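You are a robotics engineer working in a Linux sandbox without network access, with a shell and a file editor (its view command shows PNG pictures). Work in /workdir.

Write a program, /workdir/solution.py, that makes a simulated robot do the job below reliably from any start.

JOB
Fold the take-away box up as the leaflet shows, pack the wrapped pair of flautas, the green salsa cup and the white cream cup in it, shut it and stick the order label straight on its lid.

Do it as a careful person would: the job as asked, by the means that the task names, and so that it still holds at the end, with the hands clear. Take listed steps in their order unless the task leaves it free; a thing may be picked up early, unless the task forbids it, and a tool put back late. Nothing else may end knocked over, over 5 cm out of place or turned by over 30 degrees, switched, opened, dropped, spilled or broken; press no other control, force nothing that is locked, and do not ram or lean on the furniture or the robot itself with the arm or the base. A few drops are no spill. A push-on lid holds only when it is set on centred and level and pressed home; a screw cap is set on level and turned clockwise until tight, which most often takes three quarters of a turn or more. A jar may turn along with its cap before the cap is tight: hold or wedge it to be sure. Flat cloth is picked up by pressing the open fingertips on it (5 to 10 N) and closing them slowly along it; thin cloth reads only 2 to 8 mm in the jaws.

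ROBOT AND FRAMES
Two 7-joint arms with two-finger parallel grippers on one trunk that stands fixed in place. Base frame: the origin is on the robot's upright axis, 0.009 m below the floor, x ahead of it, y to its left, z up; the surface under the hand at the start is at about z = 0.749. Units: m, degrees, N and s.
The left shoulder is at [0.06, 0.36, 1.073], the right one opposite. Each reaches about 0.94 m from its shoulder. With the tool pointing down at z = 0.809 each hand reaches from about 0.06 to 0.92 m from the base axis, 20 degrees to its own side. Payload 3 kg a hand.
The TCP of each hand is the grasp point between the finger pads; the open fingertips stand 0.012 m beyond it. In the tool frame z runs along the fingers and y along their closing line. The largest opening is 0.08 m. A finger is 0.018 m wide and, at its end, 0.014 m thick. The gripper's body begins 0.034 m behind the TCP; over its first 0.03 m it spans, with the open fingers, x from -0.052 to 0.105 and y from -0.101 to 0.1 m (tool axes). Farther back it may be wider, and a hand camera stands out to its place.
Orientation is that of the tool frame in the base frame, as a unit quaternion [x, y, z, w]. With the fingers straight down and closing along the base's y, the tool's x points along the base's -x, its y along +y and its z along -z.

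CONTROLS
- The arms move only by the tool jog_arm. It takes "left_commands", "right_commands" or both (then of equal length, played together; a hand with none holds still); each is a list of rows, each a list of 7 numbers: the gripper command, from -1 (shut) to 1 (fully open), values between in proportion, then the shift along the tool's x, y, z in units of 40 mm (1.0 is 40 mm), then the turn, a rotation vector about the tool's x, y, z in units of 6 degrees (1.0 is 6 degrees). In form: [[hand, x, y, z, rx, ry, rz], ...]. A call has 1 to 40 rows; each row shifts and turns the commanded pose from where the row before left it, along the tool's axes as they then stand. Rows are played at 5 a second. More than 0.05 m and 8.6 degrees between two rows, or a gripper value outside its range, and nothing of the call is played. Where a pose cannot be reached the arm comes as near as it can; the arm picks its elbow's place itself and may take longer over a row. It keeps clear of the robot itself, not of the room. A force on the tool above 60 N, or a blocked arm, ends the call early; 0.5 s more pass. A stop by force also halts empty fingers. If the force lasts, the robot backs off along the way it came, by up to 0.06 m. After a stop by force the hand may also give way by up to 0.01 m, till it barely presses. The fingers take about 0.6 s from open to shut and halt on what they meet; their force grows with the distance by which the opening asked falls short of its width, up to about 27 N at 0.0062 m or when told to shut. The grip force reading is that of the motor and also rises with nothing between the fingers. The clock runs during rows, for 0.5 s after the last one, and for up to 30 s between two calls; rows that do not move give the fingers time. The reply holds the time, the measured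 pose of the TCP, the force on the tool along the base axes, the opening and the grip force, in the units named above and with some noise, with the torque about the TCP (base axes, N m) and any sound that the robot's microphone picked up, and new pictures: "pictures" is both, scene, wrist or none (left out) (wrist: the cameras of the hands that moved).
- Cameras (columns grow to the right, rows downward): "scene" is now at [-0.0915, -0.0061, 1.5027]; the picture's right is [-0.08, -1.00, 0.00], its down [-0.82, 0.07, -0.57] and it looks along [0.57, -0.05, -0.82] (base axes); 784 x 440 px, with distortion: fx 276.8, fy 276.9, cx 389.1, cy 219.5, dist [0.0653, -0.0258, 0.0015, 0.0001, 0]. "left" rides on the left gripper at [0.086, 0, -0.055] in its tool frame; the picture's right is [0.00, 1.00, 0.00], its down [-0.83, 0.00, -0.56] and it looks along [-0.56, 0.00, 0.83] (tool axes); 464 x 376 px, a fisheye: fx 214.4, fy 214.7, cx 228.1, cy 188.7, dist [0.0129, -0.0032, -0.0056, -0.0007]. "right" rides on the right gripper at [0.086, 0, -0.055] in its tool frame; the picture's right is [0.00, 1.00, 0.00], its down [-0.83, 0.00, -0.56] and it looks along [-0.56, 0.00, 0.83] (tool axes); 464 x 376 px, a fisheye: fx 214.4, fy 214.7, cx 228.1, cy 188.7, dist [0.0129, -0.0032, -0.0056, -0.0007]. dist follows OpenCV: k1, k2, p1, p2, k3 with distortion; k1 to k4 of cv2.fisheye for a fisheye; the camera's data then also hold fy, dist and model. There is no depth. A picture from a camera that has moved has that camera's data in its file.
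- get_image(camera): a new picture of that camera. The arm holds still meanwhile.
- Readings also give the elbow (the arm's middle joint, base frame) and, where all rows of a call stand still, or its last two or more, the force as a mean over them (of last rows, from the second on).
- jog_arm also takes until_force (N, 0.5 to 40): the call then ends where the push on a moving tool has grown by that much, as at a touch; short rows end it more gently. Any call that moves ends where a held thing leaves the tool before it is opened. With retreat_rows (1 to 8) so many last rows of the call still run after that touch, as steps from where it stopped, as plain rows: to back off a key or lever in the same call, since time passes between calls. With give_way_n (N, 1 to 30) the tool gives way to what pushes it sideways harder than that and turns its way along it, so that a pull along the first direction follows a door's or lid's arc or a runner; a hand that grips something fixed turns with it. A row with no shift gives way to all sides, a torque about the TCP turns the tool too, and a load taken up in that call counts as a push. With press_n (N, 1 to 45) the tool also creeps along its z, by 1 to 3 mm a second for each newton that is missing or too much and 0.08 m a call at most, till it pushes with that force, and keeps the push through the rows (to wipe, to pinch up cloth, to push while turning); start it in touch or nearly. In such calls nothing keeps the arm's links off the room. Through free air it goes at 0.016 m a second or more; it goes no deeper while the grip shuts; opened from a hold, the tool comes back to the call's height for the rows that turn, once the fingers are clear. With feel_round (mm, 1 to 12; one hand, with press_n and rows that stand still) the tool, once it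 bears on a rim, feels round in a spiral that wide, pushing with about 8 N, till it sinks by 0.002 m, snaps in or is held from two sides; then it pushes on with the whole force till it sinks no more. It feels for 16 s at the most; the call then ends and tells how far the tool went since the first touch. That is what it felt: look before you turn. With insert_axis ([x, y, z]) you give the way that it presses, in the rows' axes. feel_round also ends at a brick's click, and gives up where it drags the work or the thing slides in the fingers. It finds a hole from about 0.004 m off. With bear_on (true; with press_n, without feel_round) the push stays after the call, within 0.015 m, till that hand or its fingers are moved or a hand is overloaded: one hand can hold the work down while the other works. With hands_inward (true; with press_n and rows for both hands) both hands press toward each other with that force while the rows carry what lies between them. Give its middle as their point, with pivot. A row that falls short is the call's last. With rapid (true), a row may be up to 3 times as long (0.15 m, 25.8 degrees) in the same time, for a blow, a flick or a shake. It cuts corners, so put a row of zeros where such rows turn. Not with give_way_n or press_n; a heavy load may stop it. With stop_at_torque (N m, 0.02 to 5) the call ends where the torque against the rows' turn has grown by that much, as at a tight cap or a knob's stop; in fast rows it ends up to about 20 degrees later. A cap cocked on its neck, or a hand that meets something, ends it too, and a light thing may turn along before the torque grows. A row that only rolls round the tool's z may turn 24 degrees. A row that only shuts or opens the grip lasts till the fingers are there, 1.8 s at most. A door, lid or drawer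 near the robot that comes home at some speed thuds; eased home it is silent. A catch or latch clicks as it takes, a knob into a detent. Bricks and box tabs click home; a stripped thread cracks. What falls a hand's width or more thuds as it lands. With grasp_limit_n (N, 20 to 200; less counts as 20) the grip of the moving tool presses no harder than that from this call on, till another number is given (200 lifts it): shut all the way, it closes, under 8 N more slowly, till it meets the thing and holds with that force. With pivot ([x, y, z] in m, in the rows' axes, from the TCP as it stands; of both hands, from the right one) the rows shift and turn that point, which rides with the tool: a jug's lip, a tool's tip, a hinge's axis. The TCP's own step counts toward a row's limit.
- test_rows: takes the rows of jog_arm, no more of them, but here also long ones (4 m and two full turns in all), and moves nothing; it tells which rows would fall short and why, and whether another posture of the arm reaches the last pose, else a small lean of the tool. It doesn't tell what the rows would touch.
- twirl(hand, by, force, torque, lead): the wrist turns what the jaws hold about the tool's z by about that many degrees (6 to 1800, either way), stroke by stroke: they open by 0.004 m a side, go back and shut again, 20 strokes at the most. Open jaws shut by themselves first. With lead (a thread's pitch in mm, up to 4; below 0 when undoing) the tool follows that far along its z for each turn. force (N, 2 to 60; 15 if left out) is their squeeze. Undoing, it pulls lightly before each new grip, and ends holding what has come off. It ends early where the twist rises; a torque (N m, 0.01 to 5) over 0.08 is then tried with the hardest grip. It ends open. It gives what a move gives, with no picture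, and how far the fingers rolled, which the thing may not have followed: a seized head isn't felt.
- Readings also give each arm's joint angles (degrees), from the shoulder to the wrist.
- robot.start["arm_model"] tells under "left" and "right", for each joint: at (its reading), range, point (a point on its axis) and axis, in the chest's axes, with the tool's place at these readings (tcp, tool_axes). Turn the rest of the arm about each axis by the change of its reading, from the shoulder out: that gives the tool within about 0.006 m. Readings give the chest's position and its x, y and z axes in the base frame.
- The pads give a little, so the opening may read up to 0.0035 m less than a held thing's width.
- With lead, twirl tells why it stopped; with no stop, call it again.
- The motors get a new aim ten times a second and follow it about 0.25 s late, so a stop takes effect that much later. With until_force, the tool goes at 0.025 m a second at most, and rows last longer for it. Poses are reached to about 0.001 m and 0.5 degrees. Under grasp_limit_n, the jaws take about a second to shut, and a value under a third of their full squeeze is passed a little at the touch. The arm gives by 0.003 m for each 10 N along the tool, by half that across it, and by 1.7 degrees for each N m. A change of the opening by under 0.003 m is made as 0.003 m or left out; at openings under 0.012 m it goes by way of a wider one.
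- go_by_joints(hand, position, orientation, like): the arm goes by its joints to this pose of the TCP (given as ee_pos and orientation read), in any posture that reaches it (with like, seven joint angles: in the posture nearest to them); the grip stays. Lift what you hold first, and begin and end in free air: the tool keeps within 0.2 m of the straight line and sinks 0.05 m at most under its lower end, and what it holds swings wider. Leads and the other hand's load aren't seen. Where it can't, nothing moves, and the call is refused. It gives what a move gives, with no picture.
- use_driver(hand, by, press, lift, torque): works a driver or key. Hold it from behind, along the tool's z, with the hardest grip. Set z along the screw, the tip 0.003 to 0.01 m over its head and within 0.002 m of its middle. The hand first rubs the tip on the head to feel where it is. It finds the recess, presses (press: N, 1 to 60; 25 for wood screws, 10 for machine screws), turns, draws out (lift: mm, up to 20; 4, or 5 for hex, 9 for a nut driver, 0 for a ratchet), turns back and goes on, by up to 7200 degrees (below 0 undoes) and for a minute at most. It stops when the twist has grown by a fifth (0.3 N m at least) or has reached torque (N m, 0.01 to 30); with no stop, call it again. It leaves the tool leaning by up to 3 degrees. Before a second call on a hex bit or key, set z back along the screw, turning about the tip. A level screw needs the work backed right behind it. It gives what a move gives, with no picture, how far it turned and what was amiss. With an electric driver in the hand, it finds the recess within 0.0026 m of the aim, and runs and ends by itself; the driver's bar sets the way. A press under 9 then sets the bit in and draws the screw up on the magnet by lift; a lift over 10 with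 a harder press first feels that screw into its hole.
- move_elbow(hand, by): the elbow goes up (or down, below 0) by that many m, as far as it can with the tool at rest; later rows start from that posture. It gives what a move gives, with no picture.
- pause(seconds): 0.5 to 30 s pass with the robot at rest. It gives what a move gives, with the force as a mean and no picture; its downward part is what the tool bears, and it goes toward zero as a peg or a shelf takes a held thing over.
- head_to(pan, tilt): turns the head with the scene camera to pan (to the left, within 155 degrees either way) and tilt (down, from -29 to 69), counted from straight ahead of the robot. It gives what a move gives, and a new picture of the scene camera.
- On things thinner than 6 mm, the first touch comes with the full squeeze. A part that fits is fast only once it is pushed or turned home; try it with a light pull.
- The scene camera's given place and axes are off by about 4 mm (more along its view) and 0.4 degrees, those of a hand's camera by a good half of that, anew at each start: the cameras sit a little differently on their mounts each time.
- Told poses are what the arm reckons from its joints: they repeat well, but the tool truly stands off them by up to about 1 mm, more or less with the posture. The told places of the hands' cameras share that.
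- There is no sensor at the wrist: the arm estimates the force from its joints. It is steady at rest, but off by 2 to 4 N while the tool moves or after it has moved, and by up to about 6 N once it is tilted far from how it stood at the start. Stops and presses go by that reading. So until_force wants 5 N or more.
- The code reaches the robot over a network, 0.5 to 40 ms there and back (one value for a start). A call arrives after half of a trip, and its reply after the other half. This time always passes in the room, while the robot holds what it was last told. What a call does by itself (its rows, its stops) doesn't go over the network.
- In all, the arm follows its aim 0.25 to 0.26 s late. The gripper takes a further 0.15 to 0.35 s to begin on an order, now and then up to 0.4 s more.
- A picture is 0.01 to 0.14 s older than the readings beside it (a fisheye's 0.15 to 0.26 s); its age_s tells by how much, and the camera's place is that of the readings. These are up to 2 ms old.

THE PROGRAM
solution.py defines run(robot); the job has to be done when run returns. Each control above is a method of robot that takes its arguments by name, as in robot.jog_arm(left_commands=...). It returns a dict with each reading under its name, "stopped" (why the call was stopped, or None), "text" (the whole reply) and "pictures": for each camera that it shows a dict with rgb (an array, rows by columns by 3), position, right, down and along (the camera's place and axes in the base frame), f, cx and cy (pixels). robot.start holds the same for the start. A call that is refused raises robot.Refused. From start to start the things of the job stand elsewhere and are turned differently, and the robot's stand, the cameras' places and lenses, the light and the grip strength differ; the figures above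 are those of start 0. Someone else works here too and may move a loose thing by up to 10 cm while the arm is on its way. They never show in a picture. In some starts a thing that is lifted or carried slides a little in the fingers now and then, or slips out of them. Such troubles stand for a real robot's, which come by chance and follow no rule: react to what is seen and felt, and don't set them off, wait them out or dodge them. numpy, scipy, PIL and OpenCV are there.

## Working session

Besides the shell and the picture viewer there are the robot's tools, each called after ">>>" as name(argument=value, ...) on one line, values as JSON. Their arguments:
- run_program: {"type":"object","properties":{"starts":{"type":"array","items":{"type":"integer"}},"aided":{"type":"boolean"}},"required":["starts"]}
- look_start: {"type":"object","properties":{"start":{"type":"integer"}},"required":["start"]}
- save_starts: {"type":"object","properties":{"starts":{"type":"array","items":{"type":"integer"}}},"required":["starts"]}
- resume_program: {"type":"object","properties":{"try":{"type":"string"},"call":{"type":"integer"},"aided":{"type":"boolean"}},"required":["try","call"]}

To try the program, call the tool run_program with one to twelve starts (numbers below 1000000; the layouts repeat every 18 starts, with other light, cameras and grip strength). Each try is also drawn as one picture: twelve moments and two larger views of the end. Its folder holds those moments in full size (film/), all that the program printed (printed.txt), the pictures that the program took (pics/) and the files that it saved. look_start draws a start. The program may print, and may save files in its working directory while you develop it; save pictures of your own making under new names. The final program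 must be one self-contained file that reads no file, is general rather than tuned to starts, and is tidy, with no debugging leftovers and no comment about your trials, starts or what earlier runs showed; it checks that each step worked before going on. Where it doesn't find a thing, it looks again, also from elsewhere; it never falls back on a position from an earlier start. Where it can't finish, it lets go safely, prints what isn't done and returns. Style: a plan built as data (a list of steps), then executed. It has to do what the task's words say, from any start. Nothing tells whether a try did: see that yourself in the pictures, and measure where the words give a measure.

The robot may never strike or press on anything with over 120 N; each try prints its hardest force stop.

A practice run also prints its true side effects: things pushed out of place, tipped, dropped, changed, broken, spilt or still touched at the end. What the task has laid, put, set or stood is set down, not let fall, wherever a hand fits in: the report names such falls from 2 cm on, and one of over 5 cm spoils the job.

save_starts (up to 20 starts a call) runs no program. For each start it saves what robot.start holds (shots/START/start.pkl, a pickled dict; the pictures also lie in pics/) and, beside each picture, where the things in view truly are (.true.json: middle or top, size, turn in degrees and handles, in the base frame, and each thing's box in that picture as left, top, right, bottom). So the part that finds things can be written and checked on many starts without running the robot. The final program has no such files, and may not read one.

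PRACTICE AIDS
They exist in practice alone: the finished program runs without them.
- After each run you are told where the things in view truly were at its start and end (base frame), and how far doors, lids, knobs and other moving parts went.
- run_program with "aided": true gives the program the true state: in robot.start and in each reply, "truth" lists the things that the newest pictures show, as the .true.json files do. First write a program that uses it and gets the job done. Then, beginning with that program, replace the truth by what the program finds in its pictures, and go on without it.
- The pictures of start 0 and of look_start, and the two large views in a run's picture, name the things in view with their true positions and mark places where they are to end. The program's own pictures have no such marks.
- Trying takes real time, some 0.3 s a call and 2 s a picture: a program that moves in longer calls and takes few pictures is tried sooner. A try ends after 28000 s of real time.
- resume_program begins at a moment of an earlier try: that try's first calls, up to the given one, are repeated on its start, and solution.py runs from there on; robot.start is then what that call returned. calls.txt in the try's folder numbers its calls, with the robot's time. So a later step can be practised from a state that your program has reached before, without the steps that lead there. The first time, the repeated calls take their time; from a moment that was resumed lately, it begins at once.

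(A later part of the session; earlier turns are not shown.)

```bash
cd /workdir && ls . src dev tmp runs && cat src/a_head.py src/b_motion.py src/c_box.py
```

```text
.:
dev
pics
runs
shots
solution.py
src
start0
tmp

dev:
att.py
cam.py
devtail.py
dry.sh
fake.py
fitnull.py
kin.py
last.sh
lib0.py
lib1.py
lib2.py
mk.sh
mont.py
over.py
r1.py
r2.py
r3.py
r4.py

runs:
002_start4
004_start14
005_start14
006_start14
007_start14
008_start14
009_start14
010_start14
011_start14
012_start14
013_start14
014_start17
015_start14
016_start14
017_start14
018_start14
019_start14
020_start14
021_start10
021_start14
021_start15
022_start0
023_start14
024_start14
025_start14
026_start14
027_start14
028_start14
029_start14
030_start14
031_start14
032_start14

src:
a_head.py
b_motion.py
c_box.py

tmp:
e23.py
e24.py
e25.py
e26.py
first.py
g.png
joints.txt
layouts.png
lib.py
log.txt
m.png
s.py
s0.png
s1.png
s2.png
s3.png
s4.png
s5.png
"""Folds the take-away box, packs it, shuts it and labels it.

Lengths are in mm and angles in degrees. The box frame has its origin on the table
under the middle of the box's floor, u (x) toward the lid, v (y) to the left, z up.
"""
import cv2
import numpy as np
from scipy import ndimage, optimize
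from scipy.spatial.transform import Rotation


# ---------------------------------------------------------------- poses and motion

LEFT, RIGHT = 1, -1
NAME = {LEFT: 'left', RIGHT: 'right'}
TIP = 12.0
DOWN = np.diag([-1.0, 1.0, -1.0])
MIRROR = np.diag([1.0, -1.0, 1.0])


class Trouble(Exception):
    """A step did not go as planned."""


def sin(angle):
    return np.sin(np.radians(angle))


def cos(angle):
    return np.cos(np.radians(angle))


def wrap(angle, period=360.0):
    return (angle + period / 2) % period - period / 2


def rx(a):
    return np.array([[1, 0, 0], [0, cos(a), -sin(a)], [0, sin(a), cos(a)]])


def ry(a):
    return np.array([[cos(a), 0, sin(a)], [0, 1, 0], [-sin(a), 0, cos(a)]])


def rz(a):
    return np.array([[cos(a), -sin(a), 0], [sin(a), cos(a), 0], [0, 0, 1]])


def turn_between(a, b):
    """The rotation vector, in a's axes, that turns a into b."""
    return Rotation.from_matrix(a.T @ b).as_rotvec(degrees=True)


class Aim:
    """A place for a point of the hand, with the hand's attitude and opening.

    The attitude is the turn from the upright hand that has its camera toward -x.
    The point is given in tool axes from the middle between the fingertips.
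    """

    def __init__(self, place, attitude, opening=0.0, point=(0, 0, 0)):
        self.place = np.array(place, float)
        self.attitude = attitude
        self.opening = opening
        self.point = np.array(point, float)

    @property
    def axes(self):
        return self.attitude @ DOWN

    def at(self, point):
        return self.place + self.axes @ (np.array(point, float) - self.point)

    def but(self, shift=(0, 0, 0), back=0.0, opening=None):
        """The same aim, shifted, drawn back along the fingers or opened otherwise."""
        return Aim(self.place + shift - back * self.axes[:, 2], self.attitude,
                   self.opening if opening is None else opening, self.point)

    def on(self, side):
        """This aim, written for the right side, on the given side."""
        if side == RIGHT:
            return self
        return Aim(MIRROR @ self.place, MIRROR @ self.attitude @ MIRROR, self.opening, MIRROR @ self.point)


class Frame:
    """An upright frame on the table."""

    def __init__(self, x, y, z, yaw):
        self.origin = np.array([x, y, z], float)
        self.yaw = float(yaw)

    def to_base(self, points):
        return np.asarray(points, float) @ rz(self.yaw).T + self.origin

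    def from_base(self, points):
        return (np.asarray(points, float) - self.origin) @ rz(self.yaw)

    def aim(self, aim):
        return Aim(self.to_base(aim.place), rz(self.yaw) @ aim.attitude, aim.opening, aim.point)


BASE = Frame(0, 0, 0, 0)


def lean_and_yaw(attitude, side):
    """Splits an attitude into a lean and a yaw within the wrist's range on that side."""
    up = attitude[:, 2]
    axis = np.array([-up[1], up[0], 0.0])
    lean = axis * np.arctan2(np.hypot(*up[:2]), up[2]) / max(np.hypot(*up[:2]), 1e-9)
    rest = Rotation.from_rotvec(-lean).as_matrix() @ attitude
    return lean, wrap(np.degrees(np.arctan2(rest[1, 0], rest[0, 0])) + 45 * side) - 45 * side


class Arms:
    """Turns lists of aims into rows, and keeps the commanded poses and the last readings."""

    def __init__(self, robot):
        self.robot = robot
        self.reading = robot.start
        self.aim = {side: self.measured(side, 80.0 if self.width(side) > 40 else 0.0) for side in NAME}

    def measured(self, side, opening=None):
        axes = Rotation.from_quat(self.reading[NAME[side] + '_orientation']).as_matrix()
        place = 1000 * np.array(self.reading[NAME[side] + '_ee_pos']) + TIP * axes[:, 2]
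        return Aim(place, axes @ DOWN, self.aim[side].opening if opening is None else opening)

    def width(self, side):
        return 1000 * self.reading[NAME[side] + '_gripper_width']

    def force(self, side):
        return np.array(self.reading.get(NAME[side] + '_mean force', self.reading[NAME[side] + '_force']))

    @staticmethod
    def rows(side, start, end, count):
        (lean0, yaw0), (lean1, yaw1) = lean_and_yaw(start.attitude, side), lean_and_yaw(end.attitude, side)
        origin, last, rows = start.at(end.point), start, []
        for share in np.arange(1, count + 1) / count:
            lean = Rotation.from_rotvec(lean0 + share * (lean1 - lean0)).as_matrix()
            aim = Aim(origin + share * (end.place - origin), lean @ rz(yaw0 + share * (yaw1 - yaw0)), point=end.point)
            shift = (aim.at((0, 0, -TIP)) - last.at((0, 0, -TIP))) @ last.axes
            rows.append([end.opening / 40 - 1, *(shift / 40), *(turn_between(last.axes, aim.axes) / 6)])
            last = aim
        return np.array(rows)

    def row_count(self, side, start, end, speed):
        count = max(1, int(np.ceil(np.linalg.norm(end.place - start.at(end.point)) / (speed / 5))))
        while True:
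            rows = self.rows(side, start, end, count)
            if np.linalg.norm(rows[:, 1:4], axis=1).max() < 1.2 and np.linalg.norm(rows[:, 4:], axis=1).max() < 1.4:
                return count
            count += 1

    def move(self, paths, frame=BASE, speed=240.0, wait=0, **options):
        """Leads the hands, in step, through their lists of aims. Tells whether a touch ended it."""
        paths = {side: [self.aim[side]] + [frame.aim(aim) for aim in path] for side, path in paths.items()}
        rows = {side: [] for side in paths}
        for i in range(max(map(len, paths.values())) - 1):
            legs = {side: (path[min(i, len(path) - 1)], path[min(i + 1, len(path) - 1)]) for side, path in paths.items()}
            count = max(self.row_count(side, *leg, speed) for side, leg in legs.items())
            for side, leg in legs.items():
                rows[side] += self.rows(side, *leg, count).tolist()
        for side, path in paths.items():
            rows[side] += [[path[-1].opening / 40 - 1] + [0.0] * 6] * wait
            self.aim[side] = path[-1]
        for first in range(0, len(rows[side]), 40):
            commands = {NAME[side] + '_commands': rows[side][first:first + 40] for side in rows}
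            self.reading = self.robot.jog_arm(**commands, **options)
            if self.reading['stopped']:
                self.aim = {side: self.measured(side) for side in NAME}
                if 'until_force' in options and 'as much as was asked' in self.reading['stopped']:
                    return True
                raise Trouble(self.reading['stopped'])
        return False


# ---------------------------------------------------------------- the box's cut

CARD = 2.6
HALF_DEPTH, HALF_WIDTH, WALL = 61.5, 98.3, 63.0


def cut_pattern():
    """The panels of the flat blank: name -> (parent, point on the crease, crease axis, outline)."""
    def both_sides(half):
        return half + [(u, -v) for u, v in reversed(half)]

    def both_ends(half):
        return half + [(-u, v) for u, v in reversed(half)]

    panels = {
        'floor': (None, None, None, both_sides([(-61.5, 98.3), (61.5, 98.3)])),
        'front': ('floor', (-61.5, 0), (0, 1), both_sides([(-114.5, 3), (-118, 8), (-124.5, 10), (-124.5, 95), (-61.5, 95)])),
        'back': ('floor', (61.5, 0), (0, -1), both_sides([(61.5, 95), (124.5, 95)])),
        'lid': ('back', (124.5, 0), (0, -1), both_sides([(124.5, 87), (244, 87)])),
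        'tuck': ('lid', (244, 0), (0, -1), both_sides([(244, 81), (284, 81), (294, 76), (300, 65)])),
    }
    ear = [(63.5, 95), (63.5, 150), (105, 150), (119, 127), (121, 95)]
    wing = [(127.5, 87), (131, 100), (137, 110), (147, 120), (160, 130), (177, 140), (218, 140), (237, 87)]
    for side, name in NAME.items():
        for panel, parent, crease, outline in (
                ('front ear', 'front', 95, [(-u, v) for u, v in ear]),
                ('back ear', 'back', 95, ear),
                ('wing', 'lid', 87, wing),
                ('outer', 'floor', 98.3, both_ends([(61.5, 98.3), (61.5, 161.3)])),
                ('top', name + ' outer', 161.3, both_ends([(58, 161.3), (58, 168)])),
                ('inner', name + ' top', 168, both_ends([(58, 168), (55.5, 227.5)]))):
            panels[f'{name} {panel}'] = (parent, (0, side * crease), (side, 0), [(u, side * v) for u, v in outline])
    return panels


PANELS = cut_pattern()


def folded(angles):
    """The panels' outlines in the box frame, with the creases bent by these angles."""
    placed, outlines = {}, {}
    for name, (parent, crease, axis, outline) in PANELS.items():
        turn, shift = np.eye(3), np.array([0, 0, CARD / 2])
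        if parent:
            bend = ry(axis[1] * angles.get(name, 0)) if axis[1] else rx(axis[0] * angles.get(name, 0))
            turn, shift = placed[parent]
            turn, shift = turn @ bend, shift + turn @ (np.eye(3) - bend) @ (*crease, 0)
        placed[name] = turn, shift
        outlines[name] = np.array(outline, float) @ turn[:, :2].T + shift
    return outlines
```

```bash
cd /workdir && cat dev/mk.sh dev/devtail.py dev/last.sh dev/dry.sh; echo ------; cat tmp/lib.py tmp/first.py tmp/e26.py
```

```text
#!/bin/bash
# usage: mk.sh < experiment   (src parts + dev tail + stdin)
cd /workdir; cat src/a_head.py src/b_motion.py src/c_box.py dev/devtail.py - > solution.py

# ---- dev only
np.set_printoptions(precision=1, suppress=True, linewidth=200)
LOG = open('log.txt', 'w')
def log(*a): print(*a, file=LOG, flush=True)
def short(n): return ''.join(w[0] for w in n.split()[2:]).upper()
class Dev(Arms):
    def setup(s, x, y, z, yaw): s.F = Frame(x, y, z, yaw); s.T = {}; return s
    def mv(s, paths, **kw):
        try: r = s.move(paths, s.F, **kw)
        finally:
            known = ('stops so far', 't:', 'left_', 'right_', 'chest', 'head', 'left joints', 'right joints')
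            ex = ' | '.join(l[:170] for l in s.reading['text'].split('\n') if l and not l.startswith(known)).replace('the force on the tool changed by as much as was asked; the commanded pose now lies on the row', 'TOUCH')
            o = []
            for h, p in paths.items():
                if not p: continue
                a = s.F.aim(p[-1]); m = s.measured(h)
                o.append('%s %s d%s e%.1f w%.1f F%s' % (NAME[h][0].upper(), p[-1].place, s.F.from_base(m.at(a.point)) - p[-1].place, np.linalg.norm(turn_between(m.axes, a.axes)), s.width(h), s.force(h) @ rz(s.F.yaw)))
                print(h, list(m.place), Rotation.from_matrix(m.axes).as_quat().tolist(), list(s.reading[NAME[h] + '_joint angles']), file=open('joints.txt', 'a'))
            log('t%.0f' % s.reading['t'], ' ; '.join(o), ex)
        return r
    def L(s, *p, **kw): return s.mv({LEFT: list(p)}, **kw)
    def R(s, *p, **kw): return s.mv({RIGHT: list(p)}, **kw)
    def H(s, h, *p, **kw): return s.mv({h: list(p)}, **kw)
    def here(s, h, point=(0, 0, 0)): return s.F.from_base(s.measured(h).at(point))
    def state(s, **a):
        if type(s.robot).__name__ == 'Fake': s.robot.state(s.F, {k.replace('_', ' '): v for k, v in a.items()})
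    def look(s, *cams):
        T = {}
        for c in cams or ('scene',):
            for t in s.robot.get_image(camera=c).get('truth', []): T[t['name']] = t
        s.T = T; o = []
        for t in T.values():
            if 'now' in t and abs(t['now']) > 1.5: o.append('%s=%.0f' % (short(t['name']), t['now']))
        b = T.get('take-away box'); l = T.get('take-away box lid')
        if b and l and 'take-away box back wall' not in T:
            d = 1000 * (np.array(l['centre']) - b['centre']) @ rz(s.F.yaw + wrap(b['yaw'] + 90 - s.F.yaw, 180))
            o.append('BW~%.0f' % (np.degrees(np.arctan2(d[2], d[0] - 61.5)) - l['now'] * .487))
        log('     ', 'box %s y%.0f t%s' % (s.F.from_base(1000 * np.array(b['centre'])), wrap(b['yaw'] + 90 - s.F.yaw, 180), b['tilt']) if b else '', ' '.join(sorted(o)))
        return T
    def ang(s, n):
        for t in s.T.values():
            if 'now' in t and short(t['name']) == n: return t['now']
def run(robot):
    try: main(robot)
    except Trouble as e: log('TROUBLE', e)

def true_frame(robot):
    th = {t['name']: t for t in robot.start['truth']}
    b = th['take-away box']; c = np.array(b['centre'][:2]); a = b['yaw'] + 90
    for n, d in (('tuck flap', 0), ('left inner wall', 90), ('right inner wall', -90), ('lid', 0)):
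        if 'take-away box ' + n in th:
            q = np.array(th['take-away box ' + n]['centre'][:2]) - c; a = wrap(np.degrees(np.arctan2(q[1], q[0])) - d); break
    return 1000 * c[0], 1000 * c[1], 1000 * b['centre'][2] - 1, a

for d in $(ls -d /workdir/runs/* | tail -${1:-1}); do echo $d; cat $d/log.txt | tr '\n' '~' | sed 's/~      / /g' | tr '~' '\n' | sed "s/ d\[[^]]*\] e[0-9.]*//g" | tr -s " " | sed 's/\. / /g; s/\.\]/]/g; s/\[ /[/g'; tail -5 $d/printed.txt; done; date
python /workdir/dev/fake.py "$@" | sed 's/[LR] \[[^]]*\]//g; s/ *w[0-9.]*\.[0-9]//g' | grep -v '^ *$' | tr '\n' '~' | sed 's/~   #/ #/g' | tr '~' '\n' | tr -s ' ' | grep -vE '^t[0-9]+[ ;]*$'
------
def wall(al, th=0, w=0, v=-78, up=0, out=0):
    a = al + th
    return Aim((61.5 - 123 * cos(th) - 40 * cos(a), v, 1.3 + up + 123 * sin(th) + 40 * sin(a)), ry(a - 90) @ rx(out) @ rz(90), w, (0, 0, -6))
def push(th, lean, depth, pitch=0, r=135, v=-140, y=40): return Aim((61.5 + r * cos(th) + 1.3 * sin(th), v, 1.3 + r * sin(th) - 1.3 * cos(th)), ry(pitch) @ rx(lean), 80, (9, -y, -depth))
def ear(u, v, z, lean, w=0, psi=0, y=0): return Aim((u, v, z), rz(psi) @ rx(lean) @ rz(-90), w, (9, y, 0))
def flap(phi, lean, r=112, u=-20): return Aim((u, -98.3 - r * cos(phi) - 1.3 * sin(phi), 1.3 + r * sin(phi) - 1.3 * cos(phi)), rx(lean), 46, (0, -23, 0))
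def pad(v, z, lean, w=46, u=-3, y=0): return Aim((u, v, z), rx(lean), w, (0, -w / 2 - y, 0))
def first(robot):
    ex, eyaw, cy, SL = 332, 4.8, -35, 0
    x, y, z, yaw = true_frame(robot); B = Dev(robot).setup(x, y, z, yaw)
    both = lambda *aims: {h: [a.on(h) for a in aims] for h in NAME}
    cage = Aim((133.5, -130.5, -1.2), rz(90))
    B.mv(both(cage.but((4, -11, 120)), cage.but((4, -11, 10))))
    B.mv(both(cage.but((4, -11, 0)), cage), speed=30)
    F0 = B.F; F1 = Frame(ex + 124.5 - 20 - (cy + 100) * sin(eyaw), cy, z, eyaw)
    B.move({h: [Frame(*(F0.origin + s * (F1.origin - F0.origin)), F0.yaw + s * (F1.yaw - F0.yaw)).aim(cage.on(h)) for s in np.linspace(.1, 1, 10)] for h in NAME}, speed=70)
    B.F = F1
    B.mv(both(cage.but((3, -8, 0)), cage.but((3, -8, 110))), speed=100)
    hold = Aim((95, -38, 2.6), ry(38), 80, (-9, 0, 0)); v = 75
    def scoop(a, lean, r=184.5, up=10, side=0): return Aim((61.5 - r * cos(a), v, 1.3 + r * sin(a)), ry(-lean) @ rx(-side * SL / 20) @ rz(-90), 80, (0, -40, -up))
    def carry(th, al, w=0): return Aim((61.5 - 123 * cos(th) - 40 * cos(al), v, 1.3 + 123 * sin(th) + 40 * sin(al)), ry(al - 90) @ rx(-SL) @ rz(-90), w, (0, 0, -6))
    B.mv({RIGHT: [hold.but((0, -60, 100)), hold.but((0, 0, 8))], LEFT: [Aim((-60, 130, 110), rz(-90), 80), scoop(0, 10, 192).but((0, 0, 30))]})
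    B.R(hold.but((0, 0, -7)), speed=40)
    B.L(scoop(0, 10, 192), scoop(0, 10), speed=40); B.state()
    B.L(*[scoop(a, lean, side=side) for a, lean, side in ((2, 16, 0), (5, 25, 0), (10, 35, 0), (20, 38, 8), (30, 38, 15), (42, 36, 20))], speed=100)
    B.L(carry(54, 54, 80), speed=80, grasp_limit_n=25); B.L(carry(54, 54), wait=2)
    B.R(hold.but((0, 0, 10)), hold.but((60, -150, 100)), grasp_limit_n=25)
    B.L(*[carry(th, al).but((0, 0, 4 - th / 10)) for th, al in ((40, 58), (30, 65), (20, 72), (10, 80), (0, 90))], speed=100)
    B.look('left'); return B
def main(robot):
    import os
    X, Y, z = [float(a) for a in os.environ.get('P', '480,-55,740').split(',')]
    B = first(robot).setup(X, Y, z, 0)
    carry = lambda al, w=0: wall(al, w=w, v=-71, up=3.7).on(LEFT)
    B.L(carry(90), speed=80); B.L(carry(120), speed=80, wait=3); B.state(front=120, back=19); B.look('left')
    B.L(carry(72), speed=80); B.L(carry(72, 64), wait=2)
    side = Aim((0, 212, 2.6), rz(-90), 80)
    pre = push(14, 32, 8).but((0, -14, 0))
    B.mv({LEFT: [carry(72, 64).but(back=55), side.but((0, 0, 80)), side.but((0, 0, 8))], RIGHT: [pre.but((0, 0, 70))] * 2}); B.L(side.but((0, 0, -7)), speed=40)
    arc = [(16, 34, 8), (35, 50, 14), (55, 66, 20), (75, 72, 20), (90, 72, 20, 10), (115, 60, 0, 20, 120, -122, 53), (138, 35, 0, 25, 115, -115, 53), (150, 18, 0, 24, 110, -108, 53), (157, 5, 0, 22, 105, -100, 53)]
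    B.R(pre); B.R(*[push(*a) for a in arc], speed=150, wait=5); B.look('right')
    B.R(*[push(*a) for a in arc[-2:1:-1]], speed=150); B.look('right')
    hold = lambda al, th=0, w=0, up=0: wall(al, th, w, up=up, out=20)
    B.R(push(*arc[2]).but((0, -45, 30)), Aim((-20, -200, 190), rx(25) @ rz(45), 80), hold(82, w=80).but(back=55), hold(82, w=80)); B.look('right'); B.state(front=60, back=68)
    B.R(hold(82), wait=2); B.R(hold(90), speed=60); B.look('right', 'scene')
    L = lambda *a, **k: B.L(*[x.on(LEFT) for x in a], **k)
    B.L(side.but((0, 0, 110)))
    L(Aim((-60, -190, 130), rx(35)), ear(-88, -135, 100, 35), ear(-88, -135, 38, 35)); B.state(front=90)
    L(ear(-55, -127, 38, 40), ear(-32, -106, 38, 40), ear(-28, -80, 38, 45, 0, -10), speed=100); B.look('left'); B.state(left_front_ear=115)
    L(ear(-28, -135, 38, 45), ear(-10, -170, 45, 30, 80), ear(98, -165, 45, 35, 80, y=40), speed=150); B.look('left')
    L(ear(98, -136, 38, 35, 80, y=40), speed=100); B.state(left_front_ear=58)
    L(ear(55, -128, 38, 40, 80, 5, y=40), ear(36, -108, 38, 48, 80, 10, y=40), speed=100); B.look('left'); B.state(left_back_ear=70)
    L(ear(28, -106, 38, 52, 50, 0, y=25), wait=2)
    L(ear(28, -73, 33, 57, 50, 0, y=25), speed=60, wait=3); B.look('left'); B.state(left_back_ear=130, left_front_ear=130)
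    L(ear(28, -135, 38, 45, 50, 0, y=25), speed=60); L(ear(-10, -180, 70, 40, 46), Aim((-40, -200, 150), rx(35), 46)); B.look('left')
    B.R(hold(80, 35), speed=100); B.look('left')
    L(pad(-242, 100, 25, u=-25), pad(-242, 40, 25, u=-25)); L(pad(-220, 40, 28, u=-25), speed=60); B.look('left')
    B.mv({LEFT: [flap(33, 42).on(LEFT)], RIGHT: [hold(80, 0, up=2)]}, speed=60); B.look('left'); B.state(front=78, left_back_ear=65, left_front_ear=65, left_outer=30)
    for phi in (55, 75):
        L(flap(phi, 55, u=-10), speed=100); B.look('left')
    B.mv({LEFT: [flap(88, 55, u=-3).on(LEFT)], RIGHT: [hold(90, 0, up=1)]}, speed=60); B.look('left'); B.state(front=90, left_back_ear=88, left_front_ear=88, left_outer=88)
    L(pad(-72, 96, 55), speed=60); B.look('left')
    L(pad(-62, 72, 50, y=13.5), pad(-62, 62, 50, y=13.5), speed=60); B.look('left'); B.state(left_top=95)
    L(pad(-80, 78, 55, y=13.5), pad(-97, 76, 55), pad(-101, 58, 55), speed=60); B.look('left'); B.state(left_top=50)
    L(pad(-101, 54, 25), pad(-101, 50, 6), speed=60); B.look('left'); B.state(left_top=110)
    L(pad(-101, 30, 4), speed=40); B.look('left')
    for w in (36, 26, 18):
        L(pad(-100.5, 30, 0, w), wait=2); B.look('left')
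    L(pad(-95, 30, 0, 0), wait=3); B.look('left', 'right', 'scene'); B.state(left_top=90, left_inner=90)
    L(pad(-115, 30, 0, 40), wait=3); B.look('left')
```

```bash
cd /workdir && tail -25 solution.py; dev/last.sh 3 | cut -c1-260; cat runs/026_start14/calls.txt | head -30 | cut -c1-200; cat dev/fake.py
```

```text
def wall(al, th=0, w=0, v=-78, up=0, out=0):
    a = al + th
    return Aim((61.5 - 123 * cos(th) - 40 * cos(a), v, 1.3 + up + 123 * sin(th) + 40 * sin(a)), ry(a - 90) @ rx(out) @ rz(90), w, (0, 0, -6))
def push(th, lean, depth, pitch=0, r=135, v=-140, y=40): return Aim((61.5 + r * cos(th) + 1.3 * sin(th), v, 1.3 + r * sin(th) - 1.3 * cos(th)), ry(pitch) @ rx(lean), 80, (9, -y, -depth))
def ear(u, v, z, lean, w=0, psi=0, y=0): return Aim((u, v, z), rz(psi) @ rx(lean) @ rz(-90), w, (9, y, 0))
def flap(phi, lean, r=112, u=-20): return Aim((u, -98.3 - r * cos(phi) - 1.3 * sin(phi), 1.3 + r * sin(phi) - 1.3 * cos(phi)), rx(lean), 46, (0, -23, 0))
def pad(v, z, lean, w=46, u=-3, y=0): return Aim((u, v, z), rx(lean), w, (0, -w / 2 - y, 0))
def main(robot):
    B = Dev(robot).setup(479, -56, 740, 0)
    carry = lambda al, w=0, v=72, up=3.7: wall(al, w=w, v=-v, up=up).on(LEFT)
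    def L(*a, **k):
        for i in range(2):
            try: return B.move({LEFT: list(a)}, B.F, **k)
            except Trouble as e: log('stop', str(e)[:90])
    g = lambda: '(%.0f N w%.1f F%s)' % (B.reading['left_grasp_force'], B.width(LEFT), B.force(LEFT))
    side = Aim((0, -135, 2.6), rz(90), 80)
    B.R(side.but((0, 0, 100)), side.but((0, 0, 10))); B.R(side.but((0, 0, -6)), speed=30)
    L(carry(72), speed=80); log(g())
    for w in (10, 20, 40):
        L(carry(72, w), wait=2); log('open', w, g()); B.look('left')
    for back, v, a0, a1, a2 in ((0, 72, 72, 120, 72), (14, 72, 72, 120, 72), (0, 50, 72, 120, 72), (0, 72, 72, 90, 90)):
        c = lambda al, w=0: carry(al, w, v, 0).but(back=back)
        L(c(a0, 40), speed=40); L(c(a0), wait=3); s = g()
        L(c(a1).but((0, 0, 1)), speed=60); s += g(); L(c(a2), speed=60); s += g()
        L(c(a2, 30), wait=2); log(back, v, a0, a1, a2, s, g()); B.look('left')
/workdir/runs/030_start14
t4 L [137.5 141.5 8.8] w0.0 F[-0.3 -0.2 0.6] ; R [137.5 -141.5 8.8] w0.0 F[-0.6 -0.2 0.3] 
t5 L [133.5 130.5 -1.2] w0.0 F[0.9 1.7 2.6] ; R [133.5 -130.5 -1.2] w0.0 F[-0.3 -4.2 4 ] 
t10 L [136.5 138.5 108.8] w0.0 F[-0 0.9 0 ] ; R [136.5 -138.5 108.8] w0.0 F[-0.9 -0.8 -0.3] 
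t13 R [95 -38 10.6] w80.1 F[-0.8 -0.5 0.6] ; L [-130.5 75 31.3] w79.6 F[-0.2 1 1.5] 
t14 R [95 -38 -4.4] w80.1 F[-6 -2.5 18.7] 
t16 L [-123 75 1.3] w79.9 F[-2.5 1.3 1.5] 
t18 L [-75.6 75 124.8] w79.9 F[-1.7 1.7 3.1] 
t19 L [-34.3 75 133.2] w79.9 F[-1.8 1.4 2.4] 
t25 L [-34.3 75 133.2] w2.4 F[-2.4 2 2.9] 
t26 R [155 -188 102.6] w80.1 F[-0.6 -0.1 -0.2] 
t28 L [-61.5 75 45.3] w2.4 F[0.3 -0.2 1.5] box [0.3 4 2 ] y0 t1 BW=20 FW=89
t30 L [-61.5 71 45 ] w2.4 F[-0.1 -0.3 2.1] 
t32 L [-41.5 71 39.6] w2.6 F[1.8 -0.7 -1.1] box [-1 0 2] y0 t1 BW=20 FW=119
t34 L [-73.9 71 43 ] w2.4 F[0.1 0.7 1.3] 
t35 L [-73.9 71 43 ] w64.2 F[0.2 0.9 1.1] 
t38 L [0 212 10.6] w80.1 F[10.8 -0.5 42.6] ; R [192.8 -154 102.7] w80.1 F[-1.5 -0.4 1.4] 
t40 L [0 212 -4.4] w80.1 F[0 -0.7 3.8] stopped in row 2 (left hand): the force on the tool passed its limit at 161 N (the readings are from after the stop); the commanded pose is now the measured one
TROUBLE stopped in row 2 (left hand): the force on the tool passed its limit at 161 N (the readings are from after the stop); the commanded pose is now the measured one
/workdir/runs/031_start14
t33 L [-90.9 71 95.4] w63.8 F[0 1.1 1.4] 
t36 R [-60 -100 95] w80.1 F[-0.5 -2.4 1.6] box [-11 -4 35] y-5 t25 BW=23 FW=58 RFE=-11
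/workdir/runs/032_start14
t32 R [0 -135 12.6] w80.1 F[-2.4 3 1.1] stopped in row 14 (right hand): the force on the tool passed its limit at 87 N (the readings are from after the stop); the commanded pose is now the measured one
TROUBLE stopped in row 14 (right hand): the force on the tool passed its limit at 87 N (the readings are from after the stop); the commanded pose is now the measured one
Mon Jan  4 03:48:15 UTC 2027
1 3.7 s jog_arm
2 5.2 s jog_arm
3 7.7 s jog_arm
4 9.6 s jog_arm
5 13.1 s jog_arm
6 14.1 s jog_arm
7 15.6 s jog_arm
8 18.3 s jog_arm
9 19.0 s jog_arm
10 21.1 s jog_arm
11 22.6 s jog_arm
12 24.8 s jog_arm
13 26.1 s jog_arm
14 28.1 s jog_arm
15 28.1 s get_image
16 29.8 s jog_arm
17 31.7 s jog_arm
18 34.9 s jog_arm
19 36.0 s jog_arm
"""Offline dry run: kinematics, clearances and a sketch. usage: fake.py START [program]"""
import sys, pickle, json, glob, os, numpy as np, cv2
sys.path.insert(0,'/workdir/dev')
from kin import frames,to_q,to_read
from scipy.spatial import cKDTree, ConvexHull
from scipy.spatial.transform import Rotation as Rot
def hull_pts(v,d=7):
    v=np.array(v,float); H=ConvexHull(v); out=[]
    for s in H.simplices:
        a,b,c=v[s]; n=int(max(np.linalg.norm(b-a),np.linalg.norm(c-a),np.linalg.norm(c-b))/d)+1
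        i,j=np.meshgrid(np.arange(n+1),np.arange(n+1)); m=i+j<=n
        out.append(a+np.outer(i[m]/n,b-a)+np.outer(j[m]/n,c-a))
    p=np.vstack([v]+out); _,k=np.unique(np.round(p/(d*.7)),axis=0,return_index=True); return np.vstack([v,p[k]])
def slab(*lv): return [(x,y,-up) for up,x0,x1,y0,y1 in lv for x in (x0,x1) for y in (y0,y1)]
def cyl(r,u0,u1): return [(r*np.cos(a),r*np.sin(a),-u) for a in np.arange(16)*np.pi/8 for u in (u0,u1)]
BLOCK_Y=float(os.environ.get('BY',35))
PARTS={'body':hull_pts(slab((46,-15,15,-98,98),(62,-21,21,-102,102),(100,-28,28,-98,98),(112,-28,28,-85,85))),
 'block':hull_pts(slab((50,-52,-28,-BLOCK_Y,BLOCK_Y),(95,-52,-28,-BLOCK_Y,BLOCK_Y))),
 'cam':hull_pts(slab((57,80,100,-15,15),(75,70,110,-15,15),(95,80,100,-15,15))),
 'stalk':hull_pts(slab((76,70,80,-10,10),(90,70,80,-10,10),(98,25,30,-10,10),(112,25,30,-10,10))),
 'wrist':hull_pts(cyl(44,112,200),10)}
FINGER=hull_pts(slab((0,-9,9,0,13.5),(37,-10,10,0,25),(50,-10,10,0,25)),3)
def hand_parts(w):
    return dict(PARTS,fA=FINGER+[0,w/2,0],fB=FINGER*[1,-1,1]-[0,w/2,0])
def capsules(h,T):
    P=lambda k,*p:T[k][:3,:3]@np.array(p,float)+1000*T[k][:3,3]
    pr=(0,-60,-120) if h=='right' else (60,0,-120)
    return {'up':(P(3,0,0,-316),P(3,0,0,-70),62),'elb':(P(4,0,0,-60),P(4,0,0,60),60),'fore':(P(5,0,0,-340),P(5,0,0,-210),58),
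      'fore2':(P(5,0,60,-200),P(5,0,90,-30),36),'w5':(P(5,0,0,0),P(5,0,82,0),48),'w7':(P(7,0,0,-42),P(7,0,0,60),46),'knob':(P(8,0,0,-120),P(8,*pr),28)}
def cap_pts(c):
    return {k:(a+np.linspace(0,1,12)[:,None]*(b-a),r) for k,(a,b,r) in c.items()}
class Fake:
    fake=True
    class Refused(Exception): pass
    def __init__(s,n,prog=None):
        s.start=pickle.load(open(f'/workdir/shots/{n%18}/start.pkl','rb')); s.prog=prog
        s.q={h:to_q(h,s.start[h+'_joint angles']) for h in ('left','right')}; s.home={h:s.q[h].copy() for h in s.q}
        s.lim={h:np.sort(np.stack([to_q(h,np.array(s.start['arm_model'][h]['range'])[:,k]) for k in (0,1)]),0) for h in s.q}
        s.cmd={h:(np.array(s.start[h+'_ee_pos']),Rot.from_quat(s.start[h+'_orientation']).as_matrix()) for h in s.q}
        s.w={h:80. for h in s.q}; s.t=0; s.box=None; s.ang={}; s.snaps=[]; s.n=0; s.quiet=False; s.worst={}
        th={}
        for f in glob.glob(f'/workdir/shots/{n%18}/pics/*.true.json'):
            for t in json.load(open(f))['things']: th[t['name']]=t
        s.th=th; s.start['truth']=list(th.values()); s.z=1000*th['take-away box']['foot_top_z'][0]
        def blk(c,yaw,size,z0,z1):
            v=np.array([(a*size[0]/2,b*size[1]/2,z) for a in (-1,1) for b in (-1,1) for z in (z0,z1)])
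            return hull_pts(v)@Rot.from_euler('z',yaw,degrees=True).as_matrix().T+[c[0],c[1],s.z]
        l=th['order label']; a=np.radians(l['yaw']+90)
        s.obs={'feeder':blk(1000*np.array(l['centre'][:2])+28*np.array([np.cos(a),np.sin(a)]),l['yaw'],(120,120),0,75)}
        s.obs['food']=np.vstack([blk(1000*np.array(th[k]['centre']),th[k]['yaw'],1000*np.array(th[k]['size']),8,34) for k in ('wrapped pair of flautas','green salsa cup','white cream cup')])
        s.tree={k:cKDTree(v) for k,v in s.obs.items()}
    def ik(s,h,p,R):
        q=s.q[h].copy(); lo,hi=s.lim[h]+np.radians([[2],[-2]])
        for it in range(40):
            T=frames(h,q); e=np.r_[p-T[8][:3,3],.3*Rot.from_matrix(R@T[8][:3,:3].T).as_rotvec()]
            if it>1 and np.linalg.norm(e)<2e-5: break
            J=np.array([np.r_[np.cross(T[i][:3,2],T[8][:3,3]-T[i][:3,3]),.3*T[i][:3,2]] for i in range(1,8)]).T
            W=np.diag(np.clip(np.minimum(q-lo,hi-q)/.12,.02,1))
            Ji=W@J.T@np.linalg.inv(J@W@J.T+1e-5*np.eye(6))
            q=np.clip(q+Ji@e*(.4 if it<3 else 1)+(np.eye(7)-Ji@J)@(s.home[h]-q)*(.003 if it==0 else 0),lo,hi)
        s.q[h]=q; return np.linalg.norm(e)*1000
    def geo(s,h):
        T=frames(h,s.q[h]); R=T[8][:3,:3]; p=1000*T[8][:3,3]+12*R[:,2]
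        g={k:(v@R.T+p,0) for k,v in hand_parts(s.w[h]).items()}; g.update(cap_pts(capsules(h,T))); return g
    def clear(s,m):
        G={h:s.geo(h) for h in s.q}
        def upd(k,d,what):
            if k not in m or d<m[k][0]: m[k]=(d,what)
        Rt={k:(cKDTree(p),r,p.mean(0),np.linalg.norm(p-p.mean(0),axis=1).max()) for k,(p,r) in G['right'].items()}
        for k,(p,r) in G['left'].items():
            c=p.mean(0); rad=np.linalg.norm(p-c,axis=1).max()
            for k2,(t,r2,c2,rad2) in Rt.items():
                if np.linalg.norm(c-c2)-rad-rad2-r-r2<60: upd('arms',t.query(p,distance_upper_bound=200)[0].min()-r-r2,k+'/'+k2)
        for h in G:
            for k,(p,r) in G[h].items():
                if k[0]!='f' or k[1]=='o': upd('table',p[:,2].min()-r-s.z,h[0]+k)
                upd('platform',np.hypot(np.maximum(p[:,0]-167,0),np.maximum(p[:,2]-740,0)).min()-r,h[0]+k)
                if p[:,2].min()-r-s.z<110:
                    for o,t in s.tree.items(): upd(o,t.query(p,distance_upper_bound=100)[0].min()-r,h[0]+k)
            d=np.degrees(np.minimum(s.q[h]-s.lim[h][0],s.lim[h][1]-s.q[h])); upd('joint',d.min(),h[0]+str(d.argmin()+1))
    def jog_arm(s,left_commands=None,right_commands=None,**kw):
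        C={h:c for h,c in (('left',left_commands),('right',right_commands)) if c}; m={}; s.n+=1; err=0
        for i in range(len(list(C.values())[0])):
            for h,c in C.items():
                r=np.array(c[i]); p,R=s.cmd[h]; assert np.linalg.norm(r[1:4])<=1.25 and abs(r[0])<=1
                s.cmd[h]=(p+R@r[1:4]*.04,R@Rot.from_rotvec(np.radians(6*r[4:])).as_matrix()); s.w[h]=40*(r[0]+1)
                err=max(err,s.ik(h,*s.cmd[h]))
            s.t+=.2; s.clear(m)
        s.t+=.5; lim=dict(arms=40,table=8,feeder=20,food=15,joint=12,platform=20)
        bad={k:v for k,v in m.items() if v[0]<lim[k]}
        if err>1: bad['IK']=(-err,'')
        for k,v in bad.items():
            if k not in s.worst or v[0]<s.worst[k][0]: s.worst[k]=(round(v[0]),v[1],s.n)
        return s.reply(' '.join('%s:%.0f(%s)'%(k,*v) for k,v in bad.items())+(''.join(' '+str(to_read(h,s.q[h]).round().astype(int).tolist()) for h in C) if os.environ.get('J') else ''))
    def reply(s,text=''):
        r={'t':s.t,'stopped':None,'text':text,'pictures':{}}
        for h in s.q:
            r.update({h+'_ee_pos':s.cmd[h][0],h+'_orientation':Rot.from_matrix(s.cmd[h][1]).as_quat(),h+'_force':[0,0,0],h+'_grasp_force':0,h+'_gripper_width':s.w[h]/1000,h+'_joint angles':to_read(h,s.q[h]).round()})
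        return r
    def go_by_joints(s,hand,position,orientation,like):
        s.q[hand]=to_q(hand,like); s.cmd[hand]=(np.array(position),Rot.from_quat(orientation).as_matrix()); e=s.ik(hand,*s.cmd[hand]); s.t+=3; return s.reply('IK %.0f'%e)
    def get_image(s,camera): return s.reply()
    def pause(s,seconds): s.t+=seconds; return s.reply()
    def state(s,F,ang):
        s.ang.update(ang); out={k:F.to_base(v) for k,v in s.prog['folded'](s.ang).items()}; G={h:s.geo(h) for h in s.q}; o=[]
        for k,v in out.items():
            n=np.cross(v[1]-v[0],v[-1]-v[0]); n/=np.linalg.norm(n); t=cKDTree(hull_pts(np.vstack([v+n*1.3,v-n*1.3]),4))
            for h in G:
                for p,(pts,r) in G[h].items():
                    d=t.query(pts,distance_upper_bound=100)[0].min()-r
                    if d<(3 if p in('fA','fB') else 9): o.append('%s%s-%s:%.0f'%(h[0],p,k,d))
        s.prog['log']('   #%d near'%len(s.snaps),', '.join(o)); s.snaps.append((F,out,G))
    def draw(s,idx,path='/workdir/tmp/m.png'):
        rows=[]
        for i in idx:
            F,out,G=s.snaps[i]; row=[]
            for ax,ay,oy in (((0,-1,0),(0,0,-1),400),((1,0,0),(0,0,-1),400),((0,-1,0),(-1,0,0),280)):
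                sc=.7; im=np.full((int(440*sc),int(640*sc),3),255,np.uint8)
                pr=lambda P:((F.from_base(P)@np.array([ax,ay]).T+[320,oy])*sc).round().astype(np.int32)
                def poly(P,col,r=0,a=.25):
                    q=pr(P)
                    if r: q=np.vstack([q+(sc*r*np.array([np.cos(t),np.sin(t)])).astype(np.int32) for t in np.arange(16)*np.pi/8])
                    q=cv2.convexHull(q); l=im.copy(); cv2.fillPoly(l,[q],col); cv2.addWeighted(l,a,im,1-a,0,im); cv2.polylines(im,[q],True,col,1,cv2.LINE_AA)
                for v in s.obs.values(): poly(v,(90,90,90))
                for h,col in (('left',(200,60,0)),('right',(0,0,220))):
                    for p,r in G[h].values(): poly(p,col,r,.1 if r else .2)
                for v in out.values(): poly(v,(0,140,0),0,.15)
                if ay[2]: cv2.line(im,(0,int(oy*sc)),(999,int(oy*sc)),(0,0,0))
                cv2.putText(im,str(i),(3,15),0,.5,(0,0,0)); im[:,-1]=0; row.append(im)
            rows.append(np.hstack(row))
        cv2.imwrite(path,np.vstack(rows))
if __name__=='__main__':
    os.chdir('/workdir/tmp'); prog={}; exec(open('/workdir/solution.py').read(),prog)
    f=Fake(int(sys.argv[1]),prog); prog['run'](f)
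    import re
    print(re.sub(r' d\[[^]]*\] e\S+| F\[[^]]*\]','',open('log.txt').read()))
    if len(sys.argv)>2: f.draw([int(a) for a in sys.argv[2:]])
```

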